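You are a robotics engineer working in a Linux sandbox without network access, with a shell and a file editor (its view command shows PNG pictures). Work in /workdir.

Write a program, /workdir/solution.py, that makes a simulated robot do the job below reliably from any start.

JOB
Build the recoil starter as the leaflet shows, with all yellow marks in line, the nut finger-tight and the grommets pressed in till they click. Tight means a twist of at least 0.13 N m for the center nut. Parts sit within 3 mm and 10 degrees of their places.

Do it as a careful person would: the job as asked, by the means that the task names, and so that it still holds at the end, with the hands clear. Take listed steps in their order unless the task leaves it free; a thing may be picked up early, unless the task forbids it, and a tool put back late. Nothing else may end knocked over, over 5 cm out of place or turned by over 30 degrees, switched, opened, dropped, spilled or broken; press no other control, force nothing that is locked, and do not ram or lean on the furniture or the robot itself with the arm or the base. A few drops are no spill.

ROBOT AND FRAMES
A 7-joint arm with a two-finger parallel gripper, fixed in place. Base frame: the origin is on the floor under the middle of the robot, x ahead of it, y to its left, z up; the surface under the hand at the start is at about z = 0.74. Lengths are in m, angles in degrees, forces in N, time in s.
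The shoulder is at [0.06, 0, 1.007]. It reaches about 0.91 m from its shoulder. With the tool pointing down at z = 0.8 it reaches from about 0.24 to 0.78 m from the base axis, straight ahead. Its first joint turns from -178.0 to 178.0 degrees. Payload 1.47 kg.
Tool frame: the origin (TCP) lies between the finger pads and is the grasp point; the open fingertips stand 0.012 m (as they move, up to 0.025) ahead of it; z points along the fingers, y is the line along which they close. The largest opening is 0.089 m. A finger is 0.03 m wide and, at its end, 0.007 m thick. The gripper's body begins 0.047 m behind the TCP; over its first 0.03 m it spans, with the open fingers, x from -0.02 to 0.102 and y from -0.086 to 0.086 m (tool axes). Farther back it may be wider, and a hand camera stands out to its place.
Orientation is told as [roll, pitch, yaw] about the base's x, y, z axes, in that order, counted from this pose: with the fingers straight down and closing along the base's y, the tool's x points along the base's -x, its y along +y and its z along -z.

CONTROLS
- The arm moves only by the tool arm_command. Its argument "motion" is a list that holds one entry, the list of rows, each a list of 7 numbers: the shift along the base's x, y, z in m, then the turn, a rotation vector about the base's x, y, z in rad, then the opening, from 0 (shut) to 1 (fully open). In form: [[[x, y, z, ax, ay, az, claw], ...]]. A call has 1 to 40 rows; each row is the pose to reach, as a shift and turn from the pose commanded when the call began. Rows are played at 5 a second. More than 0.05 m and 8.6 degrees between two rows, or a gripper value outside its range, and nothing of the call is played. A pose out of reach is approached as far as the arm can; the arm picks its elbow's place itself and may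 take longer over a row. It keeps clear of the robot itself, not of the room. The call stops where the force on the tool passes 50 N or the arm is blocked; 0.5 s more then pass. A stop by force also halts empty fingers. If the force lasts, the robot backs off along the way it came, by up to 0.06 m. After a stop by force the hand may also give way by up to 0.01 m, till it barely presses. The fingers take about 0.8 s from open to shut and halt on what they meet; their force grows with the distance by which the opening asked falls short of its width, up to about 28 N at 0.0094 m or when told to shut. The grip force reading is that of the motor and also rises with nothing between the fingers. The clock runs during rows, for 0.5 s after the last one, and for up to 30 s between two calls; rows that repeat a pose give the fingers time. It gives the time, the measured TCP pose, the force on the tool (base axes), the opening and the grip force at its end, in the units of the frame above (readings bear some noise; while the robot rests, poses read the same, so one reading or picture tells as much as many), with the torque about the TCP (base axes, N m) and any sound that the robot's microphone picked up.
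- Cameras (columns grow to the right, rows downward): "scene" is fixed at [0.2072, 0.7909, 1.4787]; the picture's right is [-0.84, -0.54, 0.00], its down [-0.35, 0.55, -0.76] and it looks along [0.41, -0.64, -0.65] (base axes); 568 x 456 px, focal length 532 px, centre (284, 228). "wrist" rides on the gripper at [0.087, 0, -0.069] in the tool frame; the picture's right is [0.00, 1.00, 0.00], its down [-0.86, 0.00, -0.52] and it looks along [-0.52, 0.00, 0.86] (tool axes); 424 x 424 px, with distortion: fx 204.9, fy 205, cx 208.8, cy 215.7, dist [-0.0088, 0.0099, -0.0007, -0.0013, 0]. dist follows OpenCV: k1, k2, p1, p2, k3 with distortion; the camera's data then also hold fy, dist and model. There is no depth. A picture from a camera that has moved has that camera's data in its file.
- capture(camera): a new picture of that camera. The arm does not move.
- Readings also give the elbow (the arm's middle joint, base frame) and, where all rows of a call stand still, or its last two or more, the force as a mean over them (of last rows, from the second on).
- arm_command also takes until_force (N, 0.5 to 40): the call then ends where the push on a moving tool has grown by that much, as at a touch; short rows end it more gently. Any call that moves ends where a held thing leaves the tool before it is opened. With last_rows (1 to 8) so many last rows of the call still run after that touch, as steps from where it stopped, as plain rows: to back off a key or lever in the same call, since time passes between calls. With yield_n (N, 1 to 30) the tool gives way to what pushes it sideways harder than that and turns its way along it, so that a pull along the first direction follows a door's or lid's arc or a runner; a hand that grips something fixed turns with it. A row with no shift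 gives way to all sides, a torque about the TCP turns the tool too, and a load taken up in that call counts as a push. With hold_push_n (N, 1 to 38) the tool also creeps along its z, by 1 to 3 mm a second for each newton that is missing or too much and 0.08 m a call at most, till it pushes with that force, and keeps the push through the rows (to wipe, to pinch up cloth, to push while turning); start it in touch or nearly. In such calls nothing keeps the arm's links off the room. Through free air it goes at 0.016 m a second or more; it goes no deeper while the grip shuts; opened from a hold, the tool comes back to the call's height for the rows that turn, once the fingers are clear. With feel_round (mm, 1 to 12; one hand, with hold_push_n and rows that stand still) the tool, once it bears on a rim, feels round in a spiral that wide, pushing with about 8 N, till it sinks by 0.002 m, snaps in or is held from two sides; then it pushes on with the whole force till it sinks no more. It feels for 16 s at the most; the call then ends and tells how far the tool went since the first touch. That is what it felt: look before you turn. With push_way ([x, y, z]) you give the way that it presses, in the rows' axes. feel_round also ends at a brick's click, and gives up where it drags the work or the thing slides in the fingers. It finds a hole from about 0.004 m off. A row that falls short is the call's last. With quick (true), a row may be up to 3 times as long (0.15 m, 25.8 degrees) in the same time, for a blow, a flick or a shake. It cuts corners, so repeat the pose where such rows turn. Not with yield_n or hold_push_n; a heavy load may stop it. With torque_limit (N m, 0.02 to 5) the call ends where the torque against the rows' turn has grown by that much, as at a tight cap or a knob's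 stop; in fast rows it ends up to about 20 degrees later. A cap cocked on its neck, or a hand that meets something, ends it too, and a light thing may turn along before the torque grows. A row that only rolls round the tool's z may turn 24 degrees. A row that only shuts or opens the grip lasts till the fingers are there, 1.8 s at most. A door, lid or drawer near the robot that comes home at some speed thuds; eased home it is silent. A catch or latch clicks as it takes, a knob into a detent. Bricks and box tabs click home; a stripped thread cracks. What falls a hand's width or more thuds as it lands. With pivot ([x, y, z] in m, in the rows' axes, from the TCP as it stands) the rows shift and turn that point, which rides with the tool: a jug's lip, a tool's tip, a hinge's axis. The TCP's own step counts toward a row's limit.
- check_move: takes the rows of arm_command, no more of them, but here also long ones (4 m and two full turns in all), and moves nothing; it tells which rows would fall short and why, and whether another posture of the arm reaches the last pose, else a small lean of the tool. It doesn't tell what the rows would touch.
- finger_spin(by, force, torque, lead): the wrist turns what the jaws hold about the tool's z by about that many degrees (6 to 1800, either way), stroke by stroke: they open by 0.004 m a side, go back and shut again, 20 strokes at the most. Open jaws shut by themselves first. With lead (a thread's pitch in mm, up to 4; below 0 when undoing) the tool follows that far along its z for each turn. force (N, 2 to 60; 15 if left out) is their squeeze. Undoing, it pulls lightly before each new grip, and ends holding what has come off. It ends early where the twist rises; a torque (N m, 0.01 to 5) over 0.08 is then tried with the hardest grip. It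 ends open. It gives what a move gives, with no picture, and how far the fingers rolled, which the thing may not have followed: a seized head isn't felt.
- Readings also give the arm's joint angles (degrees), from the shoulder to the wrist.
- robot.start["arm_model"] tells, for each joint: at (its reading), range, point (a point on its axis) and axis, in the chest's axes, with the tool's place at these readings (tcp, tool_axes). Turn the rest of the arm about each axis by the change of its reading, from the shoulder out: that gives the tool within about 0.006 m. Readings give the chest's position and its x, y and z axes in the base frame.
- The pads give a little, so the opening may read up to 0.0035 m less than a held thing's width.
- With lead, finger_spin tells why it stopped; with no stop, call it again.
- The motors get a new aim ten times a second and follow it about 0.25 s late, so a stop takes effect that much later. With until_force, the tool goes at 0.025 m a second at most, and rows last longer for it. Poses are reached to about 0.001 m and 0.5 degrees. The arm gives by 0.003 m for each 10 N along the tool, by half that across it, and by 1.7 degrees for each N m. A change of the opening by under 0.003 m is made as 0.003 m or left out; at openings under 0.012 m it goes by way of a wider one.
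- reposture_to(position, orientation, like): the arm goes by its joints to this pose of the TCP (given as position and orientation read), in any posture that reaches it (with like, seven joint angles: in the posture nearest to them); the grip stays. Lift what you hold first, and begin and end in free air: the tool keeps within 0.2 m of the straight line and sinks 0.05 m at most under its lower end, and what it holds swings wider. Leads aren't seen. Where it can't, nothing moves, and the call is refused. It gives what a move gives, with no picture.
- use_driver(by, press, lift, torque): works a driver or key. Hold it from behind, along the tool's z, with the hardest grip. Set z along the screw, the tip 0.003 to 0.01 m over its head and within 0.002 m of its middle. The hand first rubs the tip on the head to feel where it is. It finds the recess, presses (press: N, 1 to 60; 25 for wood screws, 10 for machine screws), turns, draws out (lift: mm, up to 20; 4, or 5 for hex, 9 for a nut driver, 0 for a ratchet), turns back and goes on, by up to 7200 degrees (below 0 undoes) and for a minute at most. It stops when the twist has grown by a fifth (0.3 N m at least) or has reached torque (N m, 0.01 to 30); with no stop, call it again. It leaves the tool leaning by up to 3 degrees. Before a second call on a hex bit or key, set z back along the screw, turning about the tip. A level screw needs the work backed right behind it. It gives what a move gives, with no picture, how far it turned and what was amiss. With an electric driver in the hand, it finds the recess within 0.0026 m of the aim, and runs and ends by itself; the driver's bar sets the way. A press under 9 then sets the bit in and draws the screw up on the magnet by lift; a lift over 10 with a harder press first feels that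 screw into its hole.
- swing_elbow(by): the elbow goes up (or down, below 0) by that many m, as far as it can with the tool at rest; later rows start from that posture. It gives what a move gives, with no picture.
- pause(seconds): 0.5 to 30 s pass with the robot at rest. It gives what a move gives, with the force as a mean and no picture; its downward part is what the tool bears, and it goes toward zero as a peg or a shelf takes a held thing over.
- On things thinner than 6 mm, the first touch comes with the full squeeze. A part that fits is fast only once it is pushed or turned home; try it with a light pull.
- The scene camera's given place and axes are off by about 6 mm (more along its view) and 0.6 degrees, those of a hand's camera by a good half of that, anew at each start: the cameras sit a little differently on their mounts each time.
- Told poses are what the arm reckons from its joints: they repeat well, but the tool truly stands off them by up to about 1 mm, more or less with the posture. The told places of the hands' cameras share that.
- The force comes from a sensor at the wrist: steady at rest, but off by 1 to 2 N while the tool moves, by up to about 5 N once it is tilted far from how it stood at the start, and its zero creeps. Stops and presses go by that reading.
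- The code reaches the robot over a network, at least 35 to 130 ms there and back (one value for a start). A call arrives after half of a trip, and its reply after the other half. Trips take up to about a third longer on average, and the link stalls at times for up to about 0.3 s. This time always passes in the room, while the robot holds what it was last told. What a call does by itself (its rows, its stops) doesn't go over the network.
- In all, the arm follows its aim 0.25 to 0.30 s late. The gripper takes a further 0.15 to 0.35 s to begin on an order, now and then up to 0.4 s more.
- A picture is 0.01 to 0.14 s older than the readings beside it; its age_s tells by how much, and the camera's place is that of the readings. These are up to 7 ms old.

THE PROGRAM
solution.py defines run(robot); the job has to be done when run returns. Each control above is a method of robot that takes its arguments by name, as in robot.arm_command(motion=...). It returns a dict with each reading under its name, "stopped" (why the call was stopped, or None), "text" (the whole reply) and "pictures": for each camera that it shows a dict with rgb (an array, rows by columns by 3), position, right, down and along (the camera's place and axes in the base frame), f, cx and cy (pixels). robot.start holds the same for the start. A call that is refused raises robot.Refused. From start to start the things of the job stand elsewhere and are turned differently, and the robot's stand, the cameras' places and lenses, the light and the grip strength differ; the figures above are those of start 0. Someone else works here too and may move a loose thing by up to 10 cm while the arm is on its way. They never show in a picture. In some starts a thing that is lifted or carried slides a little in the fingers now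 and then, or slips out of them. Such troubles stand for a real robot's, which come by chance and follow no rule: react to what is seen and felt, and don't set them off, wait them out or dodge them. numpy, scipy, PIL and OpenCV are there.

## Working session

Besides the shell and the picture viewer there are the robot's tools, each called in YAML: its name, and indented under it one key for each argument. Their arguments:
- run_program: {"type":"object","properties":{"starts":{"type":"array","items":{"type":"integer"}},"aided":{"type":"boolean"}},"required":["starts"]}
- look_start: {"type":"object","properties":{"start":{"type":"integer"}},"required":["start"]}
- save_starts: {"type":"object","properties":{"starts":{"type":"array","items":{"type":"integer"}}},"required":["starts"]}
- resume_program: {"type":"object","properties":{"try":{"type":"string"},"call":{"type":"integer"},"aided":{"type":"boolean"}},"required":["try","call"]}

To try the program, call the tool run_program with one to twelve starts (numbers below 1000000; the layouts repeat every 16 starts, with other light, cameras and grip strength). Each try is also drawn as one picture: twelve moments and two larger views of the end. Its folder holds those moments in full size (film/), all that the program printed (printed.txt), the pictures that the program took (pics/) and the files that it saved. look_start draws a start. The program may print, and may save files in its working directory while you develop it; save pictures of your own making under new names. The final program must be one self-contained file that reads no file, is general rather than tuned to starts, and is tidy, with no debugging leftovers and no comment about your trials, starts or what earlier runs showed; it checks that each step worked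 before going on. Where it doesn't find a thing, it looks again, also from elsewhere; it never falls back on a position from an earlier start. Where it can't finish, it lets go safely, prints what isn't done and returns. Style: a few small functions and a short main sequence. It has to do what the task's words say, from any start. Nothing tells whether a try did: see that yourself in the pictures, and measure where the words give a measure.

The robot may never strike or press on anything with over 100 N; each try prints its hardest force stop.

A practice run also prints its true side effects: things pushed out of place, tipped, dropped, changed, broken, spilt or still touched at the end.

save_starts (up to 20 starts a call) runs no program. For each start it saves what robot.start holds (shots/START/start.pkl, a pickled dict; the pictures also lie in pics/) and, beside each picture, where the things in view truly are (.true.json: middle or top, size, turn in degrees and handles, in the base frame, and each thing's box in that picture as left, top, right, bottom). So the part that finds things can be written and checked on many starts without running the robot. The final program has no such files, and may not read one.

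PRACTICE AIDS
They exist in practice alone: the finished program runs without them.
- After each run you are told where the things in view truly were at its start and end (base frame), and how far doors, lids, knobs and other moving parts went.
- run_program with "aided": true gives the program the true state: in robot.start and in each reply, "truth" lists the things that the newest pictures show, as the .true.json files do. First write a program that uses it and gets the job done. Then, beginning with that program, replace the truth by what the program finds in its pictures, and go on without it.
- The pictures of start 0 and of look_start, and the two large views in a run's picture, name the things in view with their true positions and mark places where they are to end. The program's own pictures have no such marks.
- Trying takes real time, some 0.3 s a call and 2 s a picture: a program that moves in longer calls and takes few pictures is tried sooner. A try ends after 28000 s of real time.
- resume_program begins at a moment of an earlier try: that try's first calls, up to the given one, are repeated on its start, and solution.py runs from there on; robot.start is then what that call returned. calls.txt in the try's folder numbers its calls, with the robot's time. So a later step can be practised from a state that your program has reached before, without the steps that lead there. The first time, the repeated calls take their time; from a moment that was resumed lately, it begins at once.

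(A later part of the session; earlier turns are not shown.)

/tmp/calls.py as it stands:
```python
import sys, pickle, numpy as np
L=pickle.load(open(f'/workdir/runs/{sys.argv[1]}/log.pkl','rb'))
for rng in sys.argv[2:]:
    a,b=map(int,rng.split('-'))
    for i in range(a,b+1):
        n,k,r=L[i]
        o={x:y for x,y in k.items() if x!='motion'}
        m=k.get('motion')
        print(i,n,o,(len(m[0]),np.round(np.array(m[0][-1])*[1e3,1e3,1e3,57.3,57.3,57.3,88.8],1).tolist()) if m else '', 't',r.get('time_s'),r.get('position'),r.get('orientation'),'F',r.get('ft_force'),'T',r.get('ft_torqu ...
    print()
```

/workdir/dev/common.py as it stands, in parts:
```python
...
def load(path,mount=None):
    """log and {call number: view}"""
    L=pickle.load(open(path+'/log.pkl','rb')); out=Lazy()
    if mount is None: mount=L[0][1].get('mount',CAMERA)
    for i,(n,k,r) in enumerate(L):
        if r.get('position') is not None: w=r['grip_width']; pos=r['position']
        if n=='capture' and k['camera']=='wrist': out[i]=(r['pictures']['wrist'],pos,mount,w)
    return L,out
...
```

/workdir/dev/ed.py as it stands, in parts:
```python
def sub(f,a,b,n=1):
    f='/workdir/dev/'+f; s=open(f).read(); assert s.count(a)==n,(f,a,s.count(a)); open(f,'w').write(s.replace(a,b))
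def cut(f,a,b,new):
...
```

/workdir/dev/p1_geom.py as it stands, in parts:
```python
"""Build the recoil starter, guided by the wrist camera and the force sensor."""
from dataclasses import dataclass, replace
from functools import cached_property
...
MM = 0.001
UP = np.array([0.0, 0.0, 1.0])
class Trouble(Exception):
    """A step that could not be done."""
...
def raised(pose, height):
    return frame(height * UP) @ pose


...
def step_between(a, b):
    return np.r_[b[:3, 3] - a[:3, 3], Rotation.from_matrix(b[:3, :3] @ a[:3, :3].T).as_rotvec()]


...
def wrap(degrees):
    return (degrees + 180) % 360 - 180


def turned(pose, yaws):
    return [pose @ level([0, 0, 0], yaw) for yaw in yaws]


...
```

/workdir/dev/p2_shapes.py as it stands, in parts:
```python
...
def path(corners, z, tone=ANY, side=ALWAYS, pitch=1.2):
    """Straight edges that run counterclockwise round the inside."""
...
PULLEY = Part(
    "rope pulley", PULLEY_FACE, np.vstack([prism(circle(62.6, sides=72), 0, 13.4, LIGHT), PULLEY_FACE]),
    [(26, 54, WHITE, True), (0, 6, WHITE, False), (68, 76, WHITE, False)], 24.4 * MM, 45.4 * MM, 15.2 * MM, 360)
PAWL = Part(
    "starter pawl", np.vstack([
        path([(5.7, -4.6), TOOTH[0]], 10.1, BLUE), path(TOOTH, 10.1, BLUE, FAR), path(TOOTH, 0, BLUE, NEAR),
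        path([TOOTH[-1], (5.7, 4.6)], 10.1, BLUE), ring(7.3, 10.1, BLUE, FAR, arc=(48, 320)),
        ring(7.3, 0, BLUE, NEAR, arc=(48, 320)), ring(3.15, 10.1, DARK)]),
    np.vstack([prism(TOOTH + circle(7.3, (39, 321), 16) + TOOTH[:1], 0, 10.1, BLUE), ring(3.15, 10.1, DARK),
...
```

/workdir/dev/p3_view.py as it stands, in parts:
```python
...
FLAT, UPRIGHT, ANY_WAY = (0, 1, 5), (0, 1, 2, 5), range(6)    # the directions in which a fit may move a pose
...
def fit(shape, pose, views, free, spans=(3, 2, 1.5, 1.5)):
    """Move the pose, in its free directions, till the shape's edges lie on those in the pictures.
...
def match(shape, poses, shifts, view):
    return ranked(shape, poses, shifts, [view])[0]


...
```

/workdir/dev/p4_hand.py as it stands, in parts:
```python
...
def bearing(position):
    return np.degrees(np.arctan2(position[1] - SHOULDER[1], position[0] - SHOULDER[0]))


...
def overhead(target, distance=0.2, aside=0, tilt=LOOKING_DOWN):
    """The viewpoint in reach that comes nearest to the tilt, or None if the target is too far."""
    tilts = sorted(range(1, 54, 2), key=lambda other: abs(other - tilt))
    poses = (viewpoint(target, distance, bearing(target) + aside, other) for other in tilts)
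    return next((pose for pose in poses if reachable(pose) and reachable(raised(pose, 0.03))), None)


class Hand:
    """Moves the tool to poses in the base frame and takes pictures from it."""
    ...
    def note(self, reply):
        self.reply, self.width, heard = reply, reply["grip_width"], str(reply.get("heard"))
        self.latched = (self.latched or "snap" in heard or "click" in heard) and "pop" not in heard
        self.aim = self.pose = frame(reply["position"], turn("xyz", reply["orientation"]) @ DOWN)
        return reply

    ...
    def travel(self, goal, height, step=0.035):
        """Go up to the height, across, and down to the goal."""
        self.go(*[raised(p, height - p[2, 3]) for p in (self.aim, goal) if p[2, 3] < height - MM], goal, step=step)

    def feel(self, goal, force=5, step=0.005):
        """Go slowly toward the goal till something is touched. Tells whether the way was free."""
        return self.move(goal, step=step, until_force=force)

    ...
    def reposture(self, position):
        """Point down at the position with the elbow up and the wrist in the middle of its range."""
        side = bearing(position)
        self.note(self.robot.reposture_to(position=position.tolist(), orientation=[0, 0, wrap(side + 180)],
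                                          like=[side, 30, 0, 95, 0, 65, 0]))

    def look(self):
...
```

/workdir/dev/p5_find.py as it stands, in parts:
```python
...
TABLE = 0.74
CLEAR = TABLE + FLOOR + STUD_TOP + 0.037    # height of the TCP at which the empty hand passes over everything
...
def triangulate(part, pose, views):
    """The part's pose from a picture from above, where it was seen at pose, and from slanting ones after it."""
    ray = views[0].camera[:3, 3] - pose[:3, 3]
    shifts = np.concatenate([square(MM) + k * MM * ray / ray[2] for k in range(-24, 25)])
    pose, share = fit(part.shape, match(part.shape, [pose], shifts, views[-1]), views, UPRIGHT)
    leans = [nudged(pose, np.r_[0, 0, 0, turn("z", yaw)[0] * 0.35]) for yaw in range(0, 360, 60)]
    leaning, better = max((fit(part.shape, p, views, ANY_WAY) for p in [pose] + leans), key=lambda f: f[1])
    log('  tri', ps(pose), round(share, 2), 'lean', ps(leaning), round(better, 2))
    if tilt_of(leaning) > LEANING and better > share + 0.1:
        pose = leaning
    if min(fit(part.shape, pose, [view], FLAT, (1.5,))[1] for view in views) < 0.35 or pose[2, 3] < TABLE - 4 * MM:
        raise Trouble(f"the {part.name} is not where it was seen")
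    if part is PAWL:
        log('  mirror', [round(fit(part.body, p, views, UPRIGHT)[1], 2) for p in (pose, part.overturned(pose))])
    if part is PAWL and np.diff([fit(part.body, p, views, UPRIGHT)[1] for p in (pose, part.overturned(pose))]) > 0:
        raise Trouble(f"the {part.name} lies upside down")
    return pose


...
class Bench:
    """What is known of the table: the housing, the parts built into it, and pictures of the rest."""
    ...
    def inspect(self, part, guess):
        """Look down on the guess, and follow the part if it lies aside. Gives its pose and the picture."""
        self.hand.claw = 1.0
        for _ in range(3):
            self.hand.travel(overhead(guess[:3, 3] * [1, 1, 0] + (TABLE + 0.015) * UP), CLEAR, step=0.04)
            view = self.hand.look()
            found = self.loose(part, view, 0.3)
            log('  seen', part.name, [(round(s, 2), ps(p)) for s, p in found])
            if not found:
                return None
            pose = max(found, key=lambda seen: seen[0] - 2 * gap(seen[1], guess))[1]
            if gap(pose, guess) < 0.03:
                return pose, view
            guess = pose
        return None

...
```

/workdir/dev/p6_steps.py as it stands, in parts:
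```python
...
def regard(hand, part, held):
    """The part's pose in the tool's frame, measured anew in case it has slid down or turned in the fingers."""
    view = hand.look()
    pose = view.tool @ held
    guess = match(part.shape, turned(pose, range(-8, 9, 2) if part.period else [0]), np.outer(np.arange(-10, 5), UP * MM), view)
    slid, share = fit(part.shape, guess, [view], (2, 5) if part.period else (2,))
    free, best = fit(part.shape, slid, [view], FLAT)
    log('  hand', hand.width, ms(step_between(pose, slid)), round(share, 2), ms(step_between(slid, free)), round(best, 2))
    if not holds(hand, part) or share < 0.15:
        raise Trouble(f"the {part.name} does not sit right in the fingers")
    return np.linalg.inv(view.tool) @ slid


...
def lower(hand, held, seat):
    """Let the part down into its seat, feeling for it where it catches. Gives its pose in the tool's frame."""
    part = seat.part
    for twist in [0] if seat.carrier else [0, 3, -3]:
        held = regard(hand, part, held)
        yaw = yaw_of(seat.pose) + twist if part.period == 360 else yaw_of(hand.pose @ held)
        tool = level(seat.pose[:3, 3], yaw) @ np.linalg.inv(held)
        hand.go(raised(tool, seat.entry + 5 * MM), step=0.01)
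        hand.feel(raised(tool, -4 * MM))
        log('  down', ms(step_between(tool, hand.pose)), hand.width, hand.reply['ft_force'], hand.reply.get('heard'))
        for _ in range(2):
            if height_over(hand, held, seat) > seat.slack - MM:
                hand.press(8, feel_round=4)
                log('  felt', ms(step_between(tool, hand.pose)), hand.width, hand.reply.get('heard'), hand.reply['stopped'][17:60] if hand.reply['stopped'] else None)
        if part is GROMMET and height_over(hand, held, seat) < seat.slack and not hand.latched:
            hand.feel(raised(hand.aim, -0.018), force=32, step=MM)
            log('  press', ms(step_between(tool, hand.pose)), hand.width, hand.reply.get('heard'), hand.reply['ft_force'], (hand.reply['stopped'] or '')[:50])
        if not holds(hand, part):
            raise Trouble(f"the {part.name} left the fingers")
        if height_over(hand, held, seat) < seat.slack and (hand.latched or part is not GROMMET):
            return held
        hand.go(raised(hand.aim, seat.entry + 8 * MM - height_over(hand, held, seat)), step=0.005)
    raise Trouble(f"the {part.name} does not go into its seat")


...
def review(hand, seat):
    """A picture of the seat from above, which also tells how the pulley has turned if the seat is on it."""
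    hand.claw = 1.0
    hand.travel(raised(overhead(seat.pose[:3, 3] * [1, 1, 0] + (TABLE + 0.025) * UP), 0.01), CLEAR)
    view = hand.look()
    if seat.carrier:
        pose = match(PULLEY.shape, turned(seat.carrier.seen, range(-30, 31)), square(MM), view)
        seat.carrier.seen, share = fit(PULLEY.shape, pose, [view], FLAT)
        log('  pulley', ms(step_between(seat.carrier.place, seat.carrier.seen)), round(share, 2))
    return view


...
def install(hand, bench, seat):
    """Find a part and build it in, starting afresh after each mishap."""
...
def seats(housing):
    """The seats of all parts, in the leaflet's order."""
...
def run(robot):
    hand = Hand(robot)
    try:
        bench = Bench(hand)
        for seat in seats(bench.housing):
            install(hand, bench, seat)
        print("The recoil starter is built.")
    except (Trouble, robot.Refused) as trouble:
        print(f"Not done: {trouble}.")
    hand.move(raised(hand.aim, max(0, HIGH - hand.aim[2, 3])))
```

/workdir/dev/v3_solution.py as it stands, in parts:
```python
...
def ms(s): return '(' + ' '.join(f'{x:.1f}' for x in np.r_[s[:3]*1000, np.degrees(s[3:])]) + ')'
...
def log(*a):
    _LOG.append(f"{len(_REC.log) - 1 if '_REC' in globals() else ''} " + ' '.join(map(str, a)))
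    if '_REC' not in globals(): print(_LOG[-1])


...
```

```bash
cd /workdir; ls runs | sed 's/_start.*//' | uniq -c | tr '\n' ' '; echo; grep -h "grip .*of 0.0146" runs/010_start*/notes.txt | head -5; python3 /tmp/calls.py 020_start103 86-90; python3 /tmp/calls.py 020_start109 142-146;  python3 /tmp/calls.py 020_start106 114-118 477-481; grep -n "def carry" -A12 dev/v3_solution.py; grep -c "left the tool" runs/*/printed.txt | grep -v ":0"
```

```text
      1 002       1 003       1 004       1 005       1 006       8 007      12 008      12 009      12 010      10 011       1 012       1 013       1 014       1 015       1 016       6 017       6 018       6 019       8 020 
86 arm_command {'until_force': 5} (8, [-0.0, 0.0, -29.3, -0.0, 0.0, -0.0, 24.6]) t 149.3 [0.6127, 0.0052, 0.7703] [0.0, 0.0, 178.0] F [0.4, 0.2, -0.1] T [-0.03, 0.05, 0.0] w 0.0245 None 
87 arm_command {} (3, [0.0, 0.0, 0.0, 0.0, 0.0, 0.0, 2.6]) t 151.2 [0.6127, 0.0052, 0.7702] [0.0, 0.0, 178.0] F [0.5, 0.2, 0.0] T [-0.03, 0.06, 0.0] w 0.014 None 
88 capture {'camera': 'wrist'}  t None None None F None T None w None None 
89 arm_command {} (6, [-0.0, -0.0, 15.0, -0.0, -0.0, 0.0, 2.6]) t 153.2 [0.6124, 0.005, 0.7852] [0.0, 0.0, 178.0] F [0.5, 0.0, -0.4] T [0.01, 0.07, -0.01] w 0.014 None 
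90 arm_command {} (19, [-16.2, 195.7, 41.8, 0.0, -0.1, -87.9, 2.6]) t 155.3 [0.6152, 0.0718, 0.8581] [-0.2, 0.0, 147.3] F [0.3, 0.1, 0.0] T [-0.02, 0.04, -0.01] w 0.0029 None stopped in row 8: the held thing left the tool; the commanded pose is now the measured one

142 arm_command {'until_force': 5} (8, [0.0, -0.0, -28.6, -0.0, 0.0, 0.0, 24.6]) t 222.3 [0.5847, -0.1449, 0.771] [0.0, 0.1, -164.0] F [0.1, 0.6, 0.0] T [-0.09, 0.01, 0.0] w 0.0243 None 
143 arm_command {} (3, [0.0, 0.0, 0.0, 0.0, 0.0, 0.0, 2.6]) t 223.9 [0.5847, -0.1449, 0.7712] [0.0, 0.1, -164.0] F [0.2, 0.6, 0.1] T [-0.08, 0.01, -0.01] w 0.0141 None 
144 capture {'camera': 'wrist'}  t None None None F None T None w None None 
145 arm_command {} (6, [-0.0, 0.0, 15.0, 0.0, -0.0, 0.0, 2.6]) t 225.7 [0.5847, -0.1448, 0.7866] [0.0, 0.1, -164.0] F [-0.1, 0.6, 0.1] T [-0.1, -0.03, -0.01] w 0.0141 None 
146 arm_command {} (25, [77.6, 383.2, 41.1, 0.1, 0.0, 134.0, 2.6]) t 229.7 [0.6677, 0.1476, 0.8583] [0.0, 0.0, -58.6] F [-0.3, 0.3, 0.0] T [-0.06, -0.06, -0.01] w 0.0029 None stopped in row 18: the held thing left the tool; the commanded pose is now the measured one

114 arm_command {'until_force': 5} (8, [0.0, -0.1, -29.4, 0.0, 0.0, 0.0, 24.6]) t 191.6 [0.5977, -0.1389, 0.7703] [0.0, 0.1, 177.7] F [0.1, -0.1, 0.1] T [0.02, 0.0, 0.0] w 0.0243 None 
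115 arm_command {} (3, [0.0, 0.0, 0.0, 0.0, 0.0, 0.0, 2.6]) t 193.5 [0.5977, -0.139, 0.7703] [0.0, 0.1, 177.7] F [0.0, -0.3, 0.1] T [0.05, -0.02, 0.01] w 0.0141 None 
116 capture {'camera': 'wrist'}  t None None None F None T None w None None 
117 arm_command {} (6, [-0.0, 0.0, 15.0, -0.0, 0.0, -0.0, 2.6]) t 195.6 [0.5975, -0.1391, 0.7855] [0.0, 0.1, 177.7] F [0.2, -0.2, -0.3] T [0.03, 0.02, 0.0] w 0.0141 None 
118 arm_command {} (21, [64.4, 301.2, 42.1, -0.0, -0.0, 32.7, 2.6]) t 198.9 [0.6582, 0.0572, 0.8576] [0.1, 0.1, -160.3] F [0.5, 0.1, -0.2] T [-0.02, 0.06, 0.02] w 0.0032 None stopped in row 13: the held thing left the tool; the commanded pose is now the measured one

477 arm_command {'until_force': 5} (8, [0.0, 0.0, -29.7, 0.1, -0.0, 0.1, 24.6]) t 1553.2 [0.5262, -0.2067, 0.7708] [0.2, -0.3, 69.0] F [1.1, 0.4, 0.4] T [-0.04, 0.17, -0.02] w 0.0249 None 
478 arm_command {} (3, [0.0, 0.0, 0.0, 0.0, 0.0, 0.0, 2.6]) t 1554.9 [0.5262, -0.2066, 0.7709] [0.2, -0.3, 69.0] F [0.9, 0.5, 0.4] T [-0.06, 0.15, -0.01] w 0.0141 None 
479 capture {'camera': 'wrist'}  t None None None F None T None w None None 
480 arm_command {} (6, [0.0, -0.0, 15.0, -0.0, -0.0, 0.0, 2.6]) t 1556.9 [0.5263, -0.2061, 0.7852] [0.2, -0.3, 69.0] F [1.1, 0.4, 0.1] T [-0.04, 0.17, -0.02] w 0.0141 None 
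481 arm_command {} (25, [127.5, 254.8, 72.6, -0.1, 0.0, 164.1, 2.6]) t 1560.5 [0.6105, -0.0823, 0.858] [0.3, -0.3, 157.9] F [0.9, 0.3, 0.1] T [-0.03, 0.15, -0.02] w 0.0032 None stopped in row 15: the held thing left the tool; the commanded pose is now the measured one

786:def carry(hand, held, seat):
787-    """Lift the part and bring it over its seat."""
788-    hand.go(raised(hand.aim, 0.015), step=0.005)
789-    tool = seated_tool(held, seat)
790-    if tool is None:
791-        raise Trouble(f"the {seat.part.name} can't be brought to its seat as it is held")
792-    hand.travel(raised(tool, seat.entry + 0.012), tool[2, 3] - seat.pose[2, 3] + CLEAR - 0.022, step=0.025)
793-
794-
795-def lower(hand, held, seat):
796-    """Let the part down into its seat, feeling for it where it catches. Gives its pose in the tool's frame."""
797-    part = seat.part
798-    for twist in [0] if seat.carrier else [0, 3, -3]:
runs/008_start47/printed.txt:1
runs/009_start48/printed.txt:1
runs/009_start53/printed.txt:1
runs/010_start65/printed.txt:2
runs/010_start77/printed.txt:1
runs/011_start80/printed.txt:7
runs/011_start81/printed.txt:9
runs/011_start82/printed.txt:9
runs/011_start83/printed.txt:12
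runs/011_start84/printed.txt:12
runs/011_start85/printed.txt:10
runs/011_start86/printed.txt:11
runs/011_start87/printed.txt:13
runs/011_start88/printed.txt:11
runs/011_start89/printed.txt:6
runs/015_start85/printed.txt:1
runs/016_start85/printed.txt:4
runs/018_start100/printed.txt:2
runs/018_start97/printed.txt:1
runs/019_start100/printed.txt:1
runs/019_start96/printed.txt:2
runs/019_start97/printed.txt:3
runs/020_start103/printed.txt:1
runs/020_start106/printed.txt:3
runs/020_start109/printed.txt:1
```

```bash
cd /workdir; cat dev/ed.py; cat > /tmp/e1.py <<'E'
import sys; sys.path.insert(0,'/workdir/dev')
from ed import *
sub('p6_steps.py', "hand.feel(raised(hand.aim, -0.018), force=32, step=MM)", "hand.feel(raised(hand.aim, -0.03), force=34, step=MM)")
sub('p6_steps.py', """    guess = match(part.shape, turned(pose, range(-8, 9, 2) if part.period else [0]), np.outer(np.arange(-10, 5), UP * MM), view)
    slid, share = fit(part.shape, guess, [view], (2, 5) if part.period else (2,))
    free, best = fit(part.shape, slid, [view], FLAT)
    log('  hand', hand.width, ms(step_between(pose, slid)), round(share, 2), ms(step_between(slid, free)), round(best, 2))
""", """    twists, slides = range(-8, 9, 2) if part.period else [0], np.outer(np.arange(-10, 5), MM * UP)
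    guess = match(part.shape, turned(pose, twists), slides, view)
    slid, share = fit(part.shape, guess, [view], (2, 5) if part.period else (2,))
    log('  hand', hand.width, ms(step_between(pose, slid)), round(share, 2))
""")
sub('p6_steps.py', """        seat.carrier.seen, share = fit(PULLEY.shape, pose, [view], FLAT)
        log('  pulley', ms(step_between(seat.carrier.place, seat.carrier.seen)), round(share, 2))
""", """        seat.carrier.seen = fit(PULLEY.shape, pose, [view], FLAT)[0]
        log('  pulley', ms(step_between(seat.carrier.place, seat.carrier.seen)))
""")
sub('p5_find.py', """    if part is PAWL:
        log('  mirror', [round(fit(part.body, p, views, UPRIGHT)[1], 2) for p in (pose, part.overturned(pose))])
    if part is PAWL and np.diff([fit(part.body, p, views, UPRIGHT)[1] for p in (pose, part.overturned(pose))]) > 0:
        raise Trouble(f"the {part.name} lies upside down")
""", """    if part is PAWL:
        upright, overturned = (fit(part.body, p, views, UPRIGHT)[1] for p in (pose, part.overturned(pose)))
        log('  mirror', round(upright, 2), round(overturned, 2))
        if overturned > upright:
            raise Trouble(f"the {part.name} lies upside down")
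""")
sub('p5_find.py', """            self.hand.travel(overhead(guess[:3, 3] * [1, 1, 0] + (TABLE + 0.015) * UP), CLEAR, step=0.04)
""", """            if (lookout := overhead(guess[:3, 3] * [1, 1, 0] + (TABLE + 0.015) * UP)) is None:
                return None
            self.hand.travel(lookout, CLEAR, step=0.04)
""")
sub('p4_hand.py', """        \"\"\"Point down at the position with the elbow up and the wrist in the middle of its range.\"\"\"
        side = bearing(position)
        self.note(self.robot.reposture_to(position=position.tolist(), orientation=[0, 0, wrap(side + 180)],
                                          like=[side, 30, 0, 95, 0, 65, 0]))
""", """        \"\"\"Point down at the position with the elbow up and the wrist in the middle of its range, if the arm can.\"\"\"
        side = bearing(position)
        with suppress(self.robot.Refused):
            self.note(self.robot.reposture_to(position=position.tolist(), orientation=[0, 0, wrap(side + 180)],
                                              like=[side, 30, 0, 95, 0, 65, 0]))
""")
sub('p1_geom.py', "from dataclasses import", "from contextlib import suppress\nfrom dataclasses import")
sub('p6_steps.py', """    hand = Hand(robot)
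    try:
        bench = Bench(hand)
        for seat in seats(bench.housing):
            install(hand, bench, seat)
        print("The recoil starter is built.")
    except (Trouble, robot.Refused) as trouble:
        print(f"Not done: {trouble}.")
""", """    hand, left = Hand(robot), seats(np.eye(4))
    try:
        bench = Bench(hand)
        left = seats(bench.housing)
        while left:
            install(hand, bench, left[0])
            left.pop(0)
        print("The recoil starter is built.")
    except (Trouble, robot.Refused) as trouble:
        print(f"Stopped because {trouble}. Not fitted: {', '.join(seat.part.name for seat in left)}.")
""")
E
python3 /tmp/e1.py; sed -i 's/^WHICH = .*/WHICH = lambda r: [6, r.choice([8, 9]), 10, 11, 12]/' dev/drop.py; sh dev/mk.sh dev/drop.py
```

```text
def sub(f,a,b,n=1):
    f='/workdir/dev/'+f; s=open(f).read(); assert s.count(a)==n,(f,a,s.count(a)); open(f,'w').write(s.replace(a,b))
def cut(f,a,b,new):
    f='/workdir/dev/'+f; s=open(f).read(); i=s.index(a); j=s.index(b,i) if b else len(s); open(f,'w').write(s[:i]+new+s[j:])
1356 solution.py
```

run_program:
  starts: [97,98,111,112]
  aided: true

```text
start 97: the program ran to its end; ended at 2120 s after 978 calls; force stops 0; side effects: none; picture: runs/021_start97/film.png
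truly, at the start (base frame, m): spring cassette middle [0.712, 0.004, 0.75], turned -106.0 degrees; rope pulley middle [0.673, 0.443, 0.752], turned -87.0 degrees; starter pawl middle [0.616, 0.02, 0.745], turned -78.0 degrees; starter pawl middle [0.619, -0.045, 0.745], turned -111.0 degrees; starter pawl middle [0.629, -0.113, 0.745], turned -77.0 degrees; friction spring middle [0.555, 0.5, 0.752], turned -90.0 degrees; pawl retainer middle [0.765, -0.128, 0.745], turned -86.0 degrees; copper washer middle [0.555, 0.445, 0.757], turned -90.0 degrees; center nut middle [0.555, 0.39, 0.754], turned -85.0 degrees; mounting grommet middle [0.535, 0.005, 0.755], turned -90.0 degrees; mounting grommet middle [0.535, -0.045, 0.755], turned -90.0 degrees; mounting grommet middle [0.535, -0.095, 0.755], turned -90.0 degrees
truly, at the end (base frame, m): rope pulley middle [0.641, 0.2, 0.775], turned -90.0 degrees; starter pawl middle [0.673, 0.167, 0.782], turned -60.0 degrees; starter pawl middle [0.598, 0.188, 0.782], turned -179.0 degrees; starter pawl middle [0.653, 0.243, 0.782], turned 61.0 degrees; pawl retainer middle [0.641, 0.2, 0.795], turned -66.0 degrees; copper washer middle [0.64, 0.2, 0.801], turned 135.0 degrees; center nut middle [0.64, 0.2, 0.808], turned -88.0 degrees; mounting grommet middle [0.732, 0.2, 0.777], turned -75.0 degrees; mounting grommet middle [0.594, 0.12, 0.777], turned -32.0 degrees; mounting grommet middle [0.594, 0.279, 0.777], turned -147.0 degrees; leaflet middle [0.966, 0.182, 0.873], turned -84.0 degrees
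friction spring: the arm hook
friction spring: something is in the way of the fingers at the friction spring
friction spring: something is in the way of the fingers at the friction spring
friction spring: something is in the way of the fingers at the friction spring
friction spring: the arm stopped in row 34: the held thing left the tool; the commanded pose is now the measured one
pawl retainer: the arm stopped in row 6: the held thing left the tool; the commanded pose is now the measured one
copper washer: the arm hook
copper washer: the copper washer was missed
mounting grommet: the arm hook
mounting grommet: the arm hook
mounting grommet: the arm hook
The recoil starter is built.

start 98: the program ran to its end; ended at 1619 s after 779 calls; force stops 0; side effects: none; picture: runs/021_start98/film.png
truly, at the start (base frame, m): spring cassette middle [0.718, 0.029, 0.75], turned -86.0 degrees; rope pulley middle [0.678, 0.448, 0.752], turned -89.0 degrees; starter pawl middle [0.609, -0.01, 0.745], turned -81.0 degrees; starter pawl middle [0.611, -0.055, 0.745], turned -105.0 degrees; starter pawl middle [0.615, -0.147, 0.745], turned -112.0 degrees; friction spring middle [0.555, 0.5, 0.752], turned -90.0 degrees; pawl retainer middle [0.725, -0.103, 0.745], turned -100.0 degrees; copper washer middle [0.555, 0.445, 0.757], turned -90.0 degrees; center nut middle [0.555, 0.39, 0.754], turned -90.0 degrees; mounting grommet middle [0.535, 0.005, 0.755], turned -90.0 degrees; mounting grommet middle [0.535, -0.045, 0.755], turned -90.0 degrees; mounting grommet middle [0.535, -0.095, 0.755], turned -90.0 degrees
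truly, at the end (base frame, m): rope pulley middle [0.64, 0.199, 0.775], turned -92.0 degrees; starter pawl middle [0.676, 0.157, 0.784], turned 103.0 degrees; starter pawl middle [0.597, 0.189, 0.782], turned 178.0 degrees; starter pawl middle [0.654, 0.241, 0.782], turned 60.0 degrees; pawl retainer middle [0.64, 0.2, 0.795], turned -112.0 degrees; copper washer middle [0.641, 0.2, 0.801], turned -137.0 degrees; center nut middle [0.64, 0.2, 0.808], turned 153.0 degrees; mounting grommet middle [0.594, 0.279, 0.777], turned 130.0 degrees; mounting grommet middle [0.732, 0.2, 0.777], turned -63.0 degrees; mounting grommet middle [0.594, 0.12, 0.777], turned -16.0 degrees; leaflet middle [0.947, 0.082, 0.873], turned -102.0 degrees
friction spring: the arm hook
copper washer: the arm hook
copper washer: the copper washer was missed
copper washer: the copper washer was missed
mounting grommet: the arm hook
mounting grommet: the arm hook
mounting grommet: the arm hook
The recoil starter is built.

start 111: the program ran to its end; ended at 1565 s after 744 calls; force stops 0; side effects: none; picture: runs/021_start111/film.png
truly, at the start (base frame, m): spring cassette middle [0.712, 0.003, 0.75], turned -79.0 degrees; rope pulley middle [0.698, 0.415, 0.752], turned -112.0 degrees; starter pawl middle [0.524, 0.068, 0.745], turned -96.0 degrees; starter pawl middle [0.639, 0.032, 0.745], turned -110.0 degrees; starter pawl middle [0.655, -0.055, 0.745], turned -85.0 degrees; friction spring middle [0.555, 0.5, 0.752], turned -90.0 degrees; pawl retainer middle [0.717, -0.139, 0.745], turned -87.0 degrees; copper washer middle [0.557, 0.458, 0.753], turned -94.0 degrees; center nut middle [0.555, 0.39, 0.754], turned -90.0 degrees; mounting grommet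 middle [0.535, 0.005, 0.755], turned -90.0 degrees; mounting grommet middle [0.535, -0.045, 0.755], turned -90.0 degrees; mounting grommet middle [0.535, -0.095, 0.755], turned -90.0 degrees
truly, at the end (base frame, m): rope pulley middle [0.64, 0.2, 0.775], turned -90.0 degrees; starter pawl middle [0.652, 0.244, 0.782], turned 59.0 degrees; starter pawl middle [0.671, 0.168, 0.782], turned -60.0 degrees; starter pawl middle [0.596, 0.189, 0.782], turned 179.0 degrees; pawl retainer middle [0.641, 0.2, 0.795], turned -128.0 degrees; copper washer middle [0.64, 0.2, 0.801], turned -160.0 degrees; center nut middle [0.64, 0.2, 0.808], turned 152.0 degrees; mounting grommet middle [0.522, -0.216, 0.749], turned 163.0 degrees; mounting grommet middle [0.594, 0.12, 0.777], turned 36.0 degrees; mounting grommet middle [0.732, 0.2, 0.777], turned -130.0 degrees; leaflet middle [0.934, 0.197, 0.873], turned -86.0 degrees
rope pulley: the arm stopped in row 4: the held thing left the tool; the commanded pose is now the measured one
friction spring: the arm hook
center nut: the arm hook
mounting grommet: the arm hook
mounting grommet: the arm hook
mounting grommet: the arm hook
mounting grommet: the arm fell short of its goal
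mounting grommet: the arm fell short of its goal
mounting grommet: the arm fell short of its goal
mounting grommet: the arm fell short of its goal
mounting grommet: the arm fell short of its goal
mounting grommet: the arm fell short of its goal
mounting grommet: the arm fell short of its goal
mounting grommet: the arm fell short of its goal
mounting grommet: the arm fell short of its goal
Stopped because the mounting grommet could not be fitted. Not fitted: mounting grommet.

start 112: the program ran to its end; ended at 1929 s after 924 calls; force stops 0; side effects: none; picture: runs/021_start112/film.png
truly, at the start (base frame, m): spring cassette middle [0.74, 0.005, 0.75], turned -104.0 degrees; rope pulley middle [0.721, 0.456, 0.752], turned -55.0 degrees; starter pawl middle [0.539, 0.073, 0.745], turned -95.0 degrees; starter pawl middle [0.609, 0.044, 0.745], turned -89.0 degrees; starter pawl middle [0.648, -0.001, 0.745], turned -78.0 degrees; friction spring middle [0.557, 0.501, 0.752], turned -97.0 degrees; pawl retainer middle [0.826, -0.107, 0.745], turned -121.0 degrees; copper washer middle [0.555, 0.445, 0.757], turned -90.0 degrees; center nut middle [0.555, 0.39, 0.754], turned -90.0 degrees; mounting grommet middle [0.535, 0.005, 0.755], turned -90.0 degrees; mounting grommet middle [0.535, -0.045, 0.755], turned -90.0 degrees; mounting grommet middle [0.535, -0.095, 0.755], turned -90.0 degrees
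truly, at the end (base frame, m): rope pulley middle [0.641, 0.2, 0.775], turned -89.0 degrees; starter pawl middle [0.653, 0.244, 0.782], turned 61.0 degrees; starter pawl middle [0.673, 0.168, 0.782], turned -60.0 degrees; starter pawl middle [0.597, 0.189, 0.782], turned -179.0 degrees; pawl retainer middle [0.641, 0.2, 0.795], turned -91.0 degrees; copper washer middle [0.64, 0.2, 0.801], turned -41.0 degrees; center nut middle [0.64, 0.2, 0.808], turned -83.0 degrees; mounting grommet middle [0.594, 0.28, 0.777], turned -129.0 degrees; mounting grommet middle [0.594, 0.12, 0.777], turned 176.0 degrees; mounting grommet middle [0.732, 0.2, 0.777], turned -10.0 degrees; leaflet middle [0.947, 0.233, 0.873], turned -89.0 degrees
friction spring: the arm hook
center nut: the arm hook
mounting grommet: the arm hook
mounting grommet: the arm hook
mounting grommet: the arm hook
The recoil starter is built.
```

```bash
cd /workdir; awk '/== friction/{p=1} /== center/{p=0} p' runs/021_start98/notes.txt | grep -v sides | cut -c1-190
```

```text
161 == friction spring 254.5 [4, -8, -35, 143, -16, 10, 12]
163   seen friction spring [(1.0, '[555.9 499.7 744.5 y0.0 t0.0]')]
166   tri [555.8 499.6 747.7 y0.2 t0.0] 1.0 lean [555.7 499.6 747.7 y0.4 t1.3] 1.0
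169   grip [555.6 500.1 774.6 y115.2 t179.0] w 0.0208 of 0.0220 (0.1 0.4 0.1 -0.1 -0.0 -0.1)
173 !! lost [612.0 372.3 855.0 y74.5 t179.0] 0.0096 None
176 !! the arm hook [612.0 372.8 884.9 y74.5 t179.0] 0.0297 None
176 == friction spring 285.2 [31, 43, 5, 68, -3, 68, -39]
184   TRUE [0.634, 0.433, 0.744]t0
184   changes [(1.0, [635, 432, 745]), (0.66, [629, 414, 763]), (0.51, [558, 501, 745]), (0.5, [614, 426, 781]), (0.49, [626, 394, 787])]
192   stray [554.2 496.5 759.0 y56.3 t68.8] 0.24
200   stray [634.0 433.8 739.7 y-20.0 t3.8] 0.91
203   tri [634.1 433.7 739.7 y-19.8 t0.0] 0.88 lean [634.2 434.3 740.2 y-19.5 t5.7] 0.97
206   grip [635.2 435.3 767.3 y57.1 t176.0] w 0.0221 of 0.0220 (0.2 -0.3 0.1 0.1 0.0 0.1)
210   hand 0.0221 (0.0 0.0 1.5 0.0 0.0 0.0) 0.46
212   down (0.2 0.8 1.0 -0.1 -0.0 0.1) 0.0221 [-0.1, 0.2, 1.0] None
217   check (-0.1 0.7 0.1 0.0 0.0 0.4) 0.76
225 == pawl retainer 374.4 [9, -8, -40, 143, -18, 10, 13]
227   seen pawl retainer [(0.69, '[725.8 -103.2 740.1 y0.0 t0.0]')]
230   tri [725.7 -103.2 740.7 y0.5 t0.0] 0.73 lean [725.7 -103.2 740.6 y1.3 t0.3] 0.72
233   grip [725.7 -103.2 768.6 y61.2 t180.0] w 0.0287 of 0.0290 (-0.4 0.4 0.4 -0.0 -0.1 0.0)
237   hand 0.0287 (0.0 0.0 0.1 0.0 0.0 0.0) 0.63
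239   down (0.5 -0.1 -0.6 0.0 -0.1 0.0) 0.0287 [-0.1, 0.2, 0.3] None
244   check (0.9 -0.3 -0.6 0.0 0.0 -0.1) 0.64
252 == copper washer 416.3 [5, -8, -36, 143, -16, 9, 12]
254   seen copper washer [(0.99, '[555.4 445.2 749.4 y-0.0 t0.0]')]
257   tri [555.4 445.2 755.9 y0.2 t0.0] 0.89 lean [555.5 445.2 756.0 y0.4 t1.3] 0.89
260   grip [555.4 445.2 777.6 y-8.1 t180.0] w 0.0215 of 0.0220 (-0.1 -0.3 -0.2 -0.2 0.0 0.3)
264 !! lost [640.1 199.9 846.8 y16.7 t179.9] 0.0092 None
267 !! the arm hook [640.5 199.4 877.1 y16.7 t179.9] 0.03 None
267 == copper washer 447.8 [35, 34, -20, 87, 13, 61, -6]
275   TRUE [0.635, 0.233, 0.792]t0
275   changes [(0.87, [636, 233, 793]), (0.57, [557, 448, 751]), (0.36, [651, 221, 775]), (0.32, [557, 428, 775]), (0.3, [666, 209, 751])]
283   stray [560.6 446.1 749.6 y-82.9 t63.6] 0.53
291   stray [635.8 232.9 791.8 y-159.6 t7.3] 0.79
294   tri [635.8 233.0 790.9 y-159.9 t0.0] 0.79 lean [635.8 233.0 791.0 y-159.8 t0.2] 0.79
297   grip [636.1 223.0 812.6 y92.0 t180.0] w 0.0106 of 0.0220 (0.7 4.3 4.7 0.4 -0.2 0.2)
299 !! the copper washer was missed [636.9 222.7 845.7 y91.8 t179.8] 0.03 None
299 == copper washer 519.8 [33, 36, -15, 88, 10, 57, -77]
307   TRUE [0.624, 0.233, 0.792]t0
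307   changes [(0.89, [624, 233, 793]), (0.56, [555, 444, 757]), (0.33, [639, 221, 775]), (0.3, [654, 207, 745]), (0.29, [557, 425, 775])]
315   stray [624.3 232.9 791.6 y61.8 t1.9] 0.9
318   tri [624.4 233.0 791.7 y61.7 t0.0] 0.88 lean [624.4 233.1 791.9 y61.7 t3.0] 0.87
321   grip [627.5 238.8 816.2 y62.4 t166.0] w 0.0099 of 0.0220 (0.5 0.1 1.4 0.2 0.2 0.0)
323 !! the copper washer was missed [627.2 238.9 846.1 y62.4 t165.9] 0.03 None
323 == copper washer 572.0 [21, 29, -1, 102, 16, 40, -53]
331   TRUE [0.611, 0.241, 0.778]t0
331   changes [(0.82, [611, 240, 781]), (0.59, [555, 444, 757]), (0.4, [596, 252, 805]), (0.3, [555, 425, 775]), (0.29, [627, 227, 751])]
339   stray [611.2 241.1 777.3 y75.7 t6.0] 0.71
342   tri [611.4 240.8 776.9 y75.7 t0.0] 0.88 lean [611.4 240.6 776.6 y74.7 t1.8] 0.88
346   grip [608.8 246.8 801.4 y113.6 t166.0] w 0.0205 of 0.0220 (2.1 1.8 2.6 0.0 -0.3 0.1)
351   hand 0.0205 (0.0 0.0 -3.9 0.0 0.0 0.0) 0.67
353   down (0.8 1.1 10.9 0.2 -0.2 0.0) 0.0205 [-0.2, 0.0, 1.8] None
354   felt (0.6 -1.3 9.7 -0.1 -0.6 -0.4) 0.0205 None None
355   felt (-1.7 -0.7 -3.1 1.0 -0.7 0.4) 0.0205 None  it sank and bears again, or is held from t
360   check (0.3 -0.1 -0.8 0.0 0.0 -0.1) 0.81
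```

```bash
cd /workdir; grep -v sides runs/021_start111/notes.txt | tail -75 | head -45 | cut -c1-200
```

```text
463   stray [510.8 -209.7 749.5 y-101.1 t89.2] 0.59
471   stray [572.1 -50.2 792.3 y-145.1 t72.4] 0.2
479   stray [510.4 -209.5 748.3 y32.2 t86.8] 0.6
479   right [528.5 -215.9 771.4 y-20.0 t145.0] 19 -5.8
484   grip [528.5 -215.9 771.4 y-20.0 t145.0] w 0.0185 of 0.0190 (0.0 0.0 -0.2 -0.0 -0.1 -0.0)
484   right -> [502.7 -206.3 767.0 y-25.0 t126.2] part [522.2 -215.7 747.5 y-28.1 t0.9]
487   right at (-0.4 0.4 0.1 0.1 -0.0 0.2) 0.0185 [-134, -43, 118, 143, 165, 39, -129]  the force on the tool changed by
499   TRUE [0.522, -0.215, 0.749]t0 [0.535, -0.095, 0.755]t0 [0.535, 0.005, 0.755]t0
499   changes [(0.79, [524, -224, 745]), (0.61, [536, -48, 751]), (0.48, [521, -206, 745]), (0.35, [538, -212, 763]), (0.31, [553, -42, 805])]
507   stray [522.6 -214.4 740.0 y144.3 t1.8] 0.66
510   tri [522.1 -214.8 740.4 y144.3 t0.0] 1.0 lean [522.0 -214.9 740.4 y144.3 t0.2] 1.0
513   grip [522.1 -214.8 775.6 y-84.9 t180.0] w 0.0182 of 0.0190 (-0.1 -0.2 0.0 0.1 0.4 -0.3)
517   hand 0.0182 (0.0 0.0 0.5 0.0 0.0 0.0) 0.79
519   down (0.2 -0.3 -0.4 0.1 0.0 0.0) 0.0185 [0.7, 0.9, 0.5] None
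520   press (-0.4 -0.3 -1.8 0.2 0.0 -0.0) 0.0185 snap [-0.6, 0.3, 3.0] stopped in row 20: the force on the tool changed b
525   check (0.7 0.1 0.3 0.0 0.0 0.0) 0.99
533 == mounting grommet 1177.9 [-13, -6, -17, 143, -8, 9, 6]
535   seen mounting grommet [(0.99, '[535.2 -95.0 744.7 y0.0 t0.0]'), (0.93, '[535.5 6.3 744.4 y0.0 t0.0]')]
538   tri [535.2 -94.8 746.2 y0.1 t0.0] 1.0 lean [535.5 -94.9 746.2 y0.2 t1.1] 1.0
541   grip [535.2 -94.8 781.4 y-11.3 t180.0] w 0.0182 of 0.0190 (-0.1 0.2 -0.4 0.1 -0.0 -0.2)
545 !! lost [732.4 199.4 862.7 y18.3 t179.9] 0.0076 None
548 !! the arm hook [732.2 199.7 893.2 y18.3 t179.9] 0.0267 None
548 == mounting grommet 1205.8 [18, 58, -4, 42, 3, 81, -3]
556   TRUE [0.535, 0.005, 0.755]t0 [0.594, 0.12, 0.777]t0 [0.716, 0.081, 0.749]t0
556   changes [(1.0, [718, 76, 745]), (0.66, [703, 85, 763]), (0.61, [536, -98, 745]), (0.51, [703, 67, 769]), (0.5, [691, 99, 799])]
564   stray [536.3 -95.5 756.2 y-37.1 t150.2] 0.42
572   stray [716.1 82.0 740.3 y108.9 t3.0] 0.62
580   stray [715.3 82.0 740.4 y-118.0 t2.1] 0.6
588   stray [535.6 -93.5 755.7 y61.4 t147.2] 0.39
596   stray [715.2 80.9 740.2 y153.8 t1.4] 0.61
604   stray [702.8 92.5 814.3 y109.7 t175.4] 0.17
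607   tri [715.6 81.3 740.1 y108.9 t0.0] 0.91 lean [715.7 81.3 740.1 y108.8 t0.3] 0.91
610   tri [715.5 81.3 740.3 y108.9 t0.0] 0.94 lean [715.5 81.1 740.3 y108.9 t0.4] 0.94
613   grip [715.5 81.3 775.5 y77.1 t180.0] w 0.0185 of 0.0190 (-0.1 -0.1 -0.2 -0.1 0.1 0.1)
617   hand 0.0185 (0.0 0.0 0.5 0.0 0.0 0.0) 0.94
619   down (0.4 0.3 1.8 -0.2 0.1 0.0) 0.0188 [0.3, 1.0, 0.2] None
620   press (1.1 0.6 -1.6 0.1 -0.1 -0.0) 0.0188 snap [0.2, 0.9, 2.4] stopped in row 30: the force on the tool changed b
625   check (-0.3 0.2 0.1 0.0 0.0 0.0) 1.0
635 == mounting grommet 1373.7 [-11, -6, -19, 143, -7, 9, 6]
637   seen mounting grommet [(0.98, '[534.9 5.1 744.7 y0.0 t0.0]')]
640   tri [534.9 5.2 746.2 y0.1 t0.0] 1.0 lean [535.0 5.3 746.2 y0.2 t0.7] 1.0
643   grip [534.9 5.2 781.4 y10.6 t180.0] w 0.0182 of 0.0190 (-0.3 0.3 -0.2 -0.1 -0.3 -0.1)
647 !! lost [561.1 61.2 863.0 y13.9 t179.7] 0.0076 None
650 !! the arm hook [561.2 60.3 893.3 y13.9 t179.7] 0.0267 None
650 == mounting grommet 1399.0 [26, 12, -20, 116, 5, 53, -10]
```

```bash
cd /workdir; grep -v sides runs/021_start111/notes.txt | tail -30 | cut -c1-200; python3 - <<'E'
import pickle
L=pickle.load(open('/workdir/runs/021_start111/log.pkl','rb'))
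for i in range(672,712):
    n,k,r=L[i]
    if n!='capture': print(i,n,len(k['motion'][0]) if 'motion' in k else k,r['position'],r['orientation'],r['joint angles'],r['stopped'])
print(L[-3][2]['text'][:1500])
print(L[0][2]['arm_model'])
E
```

```text
658   TRUE [0.593, -0.004, 0.748]t56 [0.594, 0.12, 0.777]t0 [0.732, 0.2, 0.777]t0
658   changes [(1.0, [595, -5, 745]), (0.63, [536, 2, 745]), (0.5, [592, 22, 787]), (0.5, [596, -23, 757]), (0.49, [551, -7, 805])]
666   stray [536.2 4.4 756.0 y-38.1 t148.5] 0.41
674   stray [585.8 -1.1 743.2 y-24.4 t55.2] 0.63
682   stray [536.4 4.5 756.3 y-28.4 t149.1] 0.4
690   stray [594.7 1.5 759.3 y45.6 t148.0] 0.47
698   stray [603.4 -8.4 758.0 y-15.9 t131.0] 0.56
706   stray [572.8 -3.7 792.2 y-79.7 t92.0] 0.21
706   mess [68, 52, 32, 17, 32, 43, 57, 60, 69, 86, 98, 103, 109, 99, 83, 69, 52, 44]
706   right [606.5 -9.2 768.9 y-20.0 t180.0] 19 -6.0
711   grip [606.5 -9.2 768.9 y-20.0 t180.0] w 0.0182 of 0.0191 (-0.3 -0.0 -0.2 0.1 0.2 0.1)
711   right -> [514.5 -212.3 772.7 y-25.0 t125.0] part [522.4 -215.2 740.2 y-27.6 t2.2]
714   right at (0.7 -0.0 -0.0 -0.3 0.1 -0.2) 0.0182 [-161, -54, 133, 148, -13, -66, 42]  the force on the tool changed by
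719 !! the arm fell short of its goal [641.1 126.4 908.8 y12.0 t171.1] 0.0267 None
719 == mounting grommet 1542.3 [-157, -73, 103, 27, -107, -91, 164]
722 !! the arm fell short of its goal [638.0 130.1 909.6 y12.5 t171.6] 0.0267 None
722 == mounting grommet 1544.8 [-156, -75, 93, 27, -98, -94, 164]
725 !! the arm fell short of its goal [635.4 133.9 909.8 y13.0 t171.9] 0.0267 None
725 == mounting grommet 1547.7 [-155, -75, 94, 30, -98, -94, 162]
728 !! the arm fell short of its goal [632.4 136.3 909.7 y13.5 t172.5] 0.0267 None
728 == mounting grommet 1550.2 [-155, -75, 94, 29, -98, -94, 162]
731 !! the arm fell short of its goal [630.9 138.5 911.2 y13.5 t172.5] 0.0267 None
731 == mounting grommet 1553.0 [-153, -74, 93, 32, -99, -94, 161]
734 !! the arm fell short of its goal [629.4 141.9 911.7 y13.8 t172.8] 0.0267 None
734 == mounting grommet 1555.7 [-154, -74, 95, 30, -100, -94, 162]
737 !! the arm fell short of its goal [628.0 144.0 912.9 y13.8 t172.7] 0.0267 None
737 == mounting grommet 1558.2 [-152, -74, 95, 33, -101, -94, 161]
740 !! the arm fell short of its goal [626.2 146.7 914.1 y14.3 t173.1] 0.0267 None
740 == mounting grommet 1560.8 [-154, -74, 96, 29, -101, -95, 163]
743 !! the arm fell short of its goal [625.3 149.6 915.2 y14.3 t173.1] 0.0267 None
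673 arm_command 13 [0.602, 0.0069, 0.8474] [0.0, 0.8, -120.6] [5.4, 21.4, -5.3, 109.8, 3.5, 48.5, -61.2] None
675 arm_command 13 [0.4975, 0.0025, 0.8408] [0.2, 31.0, -179.6] [16.4, -1.4, -12.1, 159.0, 15.9, -9.0, -12.5] None
677 arm_command 13 [0.5434, -0.0101, 0.8478] [0.0, 1.2, 120.2] [-12.2, 11.7, 11.6, 124.0, -4.9, 44.1, 62.5] None
679 arm_command 13 [0.5514, 0.0027, 0.8477] [0.1, 1.1, -179.8] [-16.9, 13.1, 17.8, 122.7, -5.9, 43.9, 4.4] None
681 arm_command 13 [0.5433, 0.0151, 0.8473] [0.0, 1.0, -119.8] [-22.5, 12.7, 24.6, 123.9, -6.3, 44.3, -54.2] None
683 arm_command 12 [0.5532, 0.02, 0.883] [0.0, 31.1, -177.4] [-23.4, -0.5, 26.3, 147.6, 3.5, 1.8, -3.2] None
685 arm_command 11 [0.5994, 0.0091, 0.8894] [-0.2, 1.0, 122.2] [-23.0, 19.0, 26.7, 108.2, -11.3, 54.5, 66.7] None
687 arm_command 11 [0.6063, 0.0221, 0.8896] [-0.1, 1.1, -177.7] [-28.5, 21.6, 34.5, 106.7, -14.7, 55.0, 10.0] None
689 arm_command 11 [0.5981, 0.0349, 0.8892] [0.0, 1.1, -117.8] [-37.8, 23.7, 46.2, 107.8, -19.4, 56.2, -45.5] None
691 arm_command 12 [0.5585, -0.0216, 0.8536] [0.2, 30.9, 177.8] [-21.0, 5.8, 13.9, 146.0, -24.9, -2.7, 19.9] None
693 arm_command 11 [0.6031, -0.0358, 0.8588] [-0.1, 0.9, 117.4] [-10.7, 20.8, 7.8, 108.8, -4.5, 50.1, 62.1] None
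695 arm_command 11 [0.6111, -0.0236, 0.8597] [0.2, 1.0, 177.6] [-19.6, 22.6, 19.0, 107.4, -9.6, 50.5, 6.5] None
697 arm_command 10 [0.6041, -0.0104, 0.8595] [0.1, 0.9, -122.3] [-27.2, 23.1, 28.6, 108.6, -13.0, 51.1, -50.1] None
699 arm_command 11 [0.5123, -0.006, 0.9008] [-0.4, 30.9, 179.1] [-30.7, -12.4, 35.3, 153.1, 33.0, 7.4, -24.9] None
701 arm_command 11 [0.558, -0.0203, 0.9075] [0.1, 1.0, 119.2] [-119.7, -20.7, 112.4, 115.8, 21.8, 57.4, 42.9] None
703 arm_command 11 [0.5657, -0.0065, 0.9077] [0.1, 1.0, 179.2] [-129.2, -16.1, 124.9, 115.2, 16.0, 55.4, -11.4] None
705 arm_command 11 [0.5585, 0.0054, 0.9073] [0.0, 1.0, -120.8] [-134.0, -12.8, 131.8, 116.5, 12.7, 55.1, -68.0] None
707 arm_command 13 [0.6059, -0.009, 0.8495] [-0.2, 0.0, 159.9] [-135.2, -33.7, 127.0, 106.7, 32.5, 56.1, -2.4] None
708 arm_command 13 [0.6065, -0.0095, 0.7994] [-0.2, 0.0, 159.9] [-138.5, -38.3, 131.8, 107.9, 36.9, 50.7, -5.1] None
709 arm_command 3 [0.6066, -0.0095, 0.7994] [-0.2, 0.0, 159.9] [-138.5, -38.3, 131.8, 107.9, 36.9, 50.7, -5.1] None
710 arm_command 9 [0.6065, -0.0091, 0.7687] [-0.2, 0.0, 159.9] [-140.0, -41.7, 134.2, 108.0, 40.3, 47.9, -7.1] None
711 arm_command 3 [0.6062, -0.0092, 0.7687] [0.0, -0.2, 160.1] [-140.0, -41.8, 134.1, 107.9, 40.1, 48.1, -7.1] None
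time_s: 1562.4
position: [0.6258, 0.1486, 0.914]
orientation: [0.2, 6.9, -165.7]
ft_force: [1.1, 1.7, -0.2]
ft_torque: [-0.25, 0.13, -0.02]
grip_width: 0.0267
grip_force: 0.0
joint angles: [-153.5, -73.8, 95.9, 28.8, -101.2, -94.7, 163.2]
elbow: [0.337, 0.079, 1.0829]
out of reach, approached as far as the arm can: row 1 (row 1: joint 6 at its end (1 is at the shoulder); short by 0.027 m and 4.0 degrees)
joints allow a turn about the tool's z of: [10.0, -340.0]
chest position: [0.0002, -0.0, 1.007]
chest axes: [[1.0, 0.0, 0.0], [0.0, 1.0, 0.0], [0.0, 0.0, 1.0]]
{'at': [-38.2, -3.06, 1.67, 100.06, 0.11, 83.0, 143.45], 'range': [[-175.0, 175.0], [-116.0, 118.0], [-175.0, 175.0], [-3.0, 181.0], [-175.0, 175.0], [-95.0, 178.0], [-175.0, 175.0]], 'point': [[0.06, 0.0, 0.0], [0.06, 0.0, 0.0], [0.0477, 0.0097, 0.2926], [0.0898, -0.0215, 0.2954], [0.3706, -0.2294, 0.3305], [0.3706, -0.2294, 0.3305], [0.4317, -0.2747, 0.2335]], 'axis': [[0.0, 0.0, 1.0], [0.6183, 0.7859, 0.0], [-0.042, 0.033, 0.9986], [0.5952, 0.8036, -0.0016], [0.7975, -0.5909, -0.122], [0.5953, 0.8035, 0.0003], [0.0002, 0.0002, -1.0]], 'slides': [False, False, False, False, False, False, False], 'tcp': [0.4317, -0.2746, 0.0837], 'tool_axes': [[-1.0, -0.0001, -0.0002], [-0.0001, 1.0, 0.0002], [0.0002, 0.0002, -1.0]]}
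```

```bash
cd /workdir; python3 - <<'E'
import pickle
L=pickle.load(open('/workdir/runs/021_start98/log.pkl','rb'))
last=None
for i,(n,k,r) in enumerate(L):
    T=r.get('truth') or []
    T=T['things'] if isinstance(T,dict) else T
    s=sorted((t['centre'],t['yaw'],t['tilt']) for t in T if t['name']=='starter pawl')
    if i>150 and len(s)==3 and s!=last: print(i,s); last=s
E
```

```text
151 [([0.597, 0.19, 0.782], 179.0, 0), ([0.654, 0.243, 0.782], 60.0, 0), ([0.672, 0.167, 0.782], -62.0, 0)]
297 [([0.597, 0.189, 0.782], 179.0, 0), ([0.654, 0.243, 0.782], 60.0, 0), ([0.672, 0.167, 0.782], -62.0, 0)]
321 [([0.597, 0.189, 0.782], 180.0, 1), ([0.654, 0.243, 0.782], 60.0, 3), ([0.672, 0.167, 0.782], -62.0, 0)]
322 [([0.597, 0.19, 0.783], 179.0, 3), ([0.654, 0.242, 0.782], 60.0, 2), ([0.672, 0.167, 0.782], -62.0, 0)]
323 [([0.597, 0.19, 0.782], 179.0, 0), ([0.654, 0.242, 0.782], 60.0, 0), ([0.672, 0.167, 0.782], -62.0, 0)]
344 [([0.597, 0.19, 0.782], 178.0, 0), ([0.654, 0.242, 0.782], 60.0, 0), ([0.672, 0.166, 0.783], -62.0, 0)]
345 [([0.596, 0.191, 0.783], 177.0, 3), ([0.654, 0.242, 0.782], 59.0, 3), ([0.671, 0.167, 0.786], -63.0, 3)]
346 [([0.596, 0.191, 0.783], 177.0, 4), ([0.655, 0.242, 0.782], 58.0, 4), ([0.669, 0.166, 0.787], -64.0, 4)]
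348 [([0.597, 0.189, 0.782], 179.0, 0), ([0.654, 0.242, 0.782], 61.0, 0), ([0.672, 0.167, 0.782], -62.0, 0)]
350 [([0.597, 0.189, 0.782], 179.0, 0), ([0.654, 0.242, 0.782], 61.0, 0), ([0.672, 0.166, 0.785], -64.0, 15)]
353 [([0.597, 0.189, 0.782], 179.0, 0), ([0.654, 0.242, 0.783], 61.0, 0), ([0.672, 0.166, 0.785], -64.0, 13)]
354 [([0.597, 0.189, 0.782], 178.0, 0), ([0.654, 0.242, 0.782], 60.0, 0), ([0.672, 0.164, 0.786], -65.0, 19)]
355 [([0.597, 0.189, 0.782], 178.0, 0), ([0.654, 0.241, 0.782], 60.0, 0), ([0.676, 0.157, 0.784], 103.0, 94)]
```

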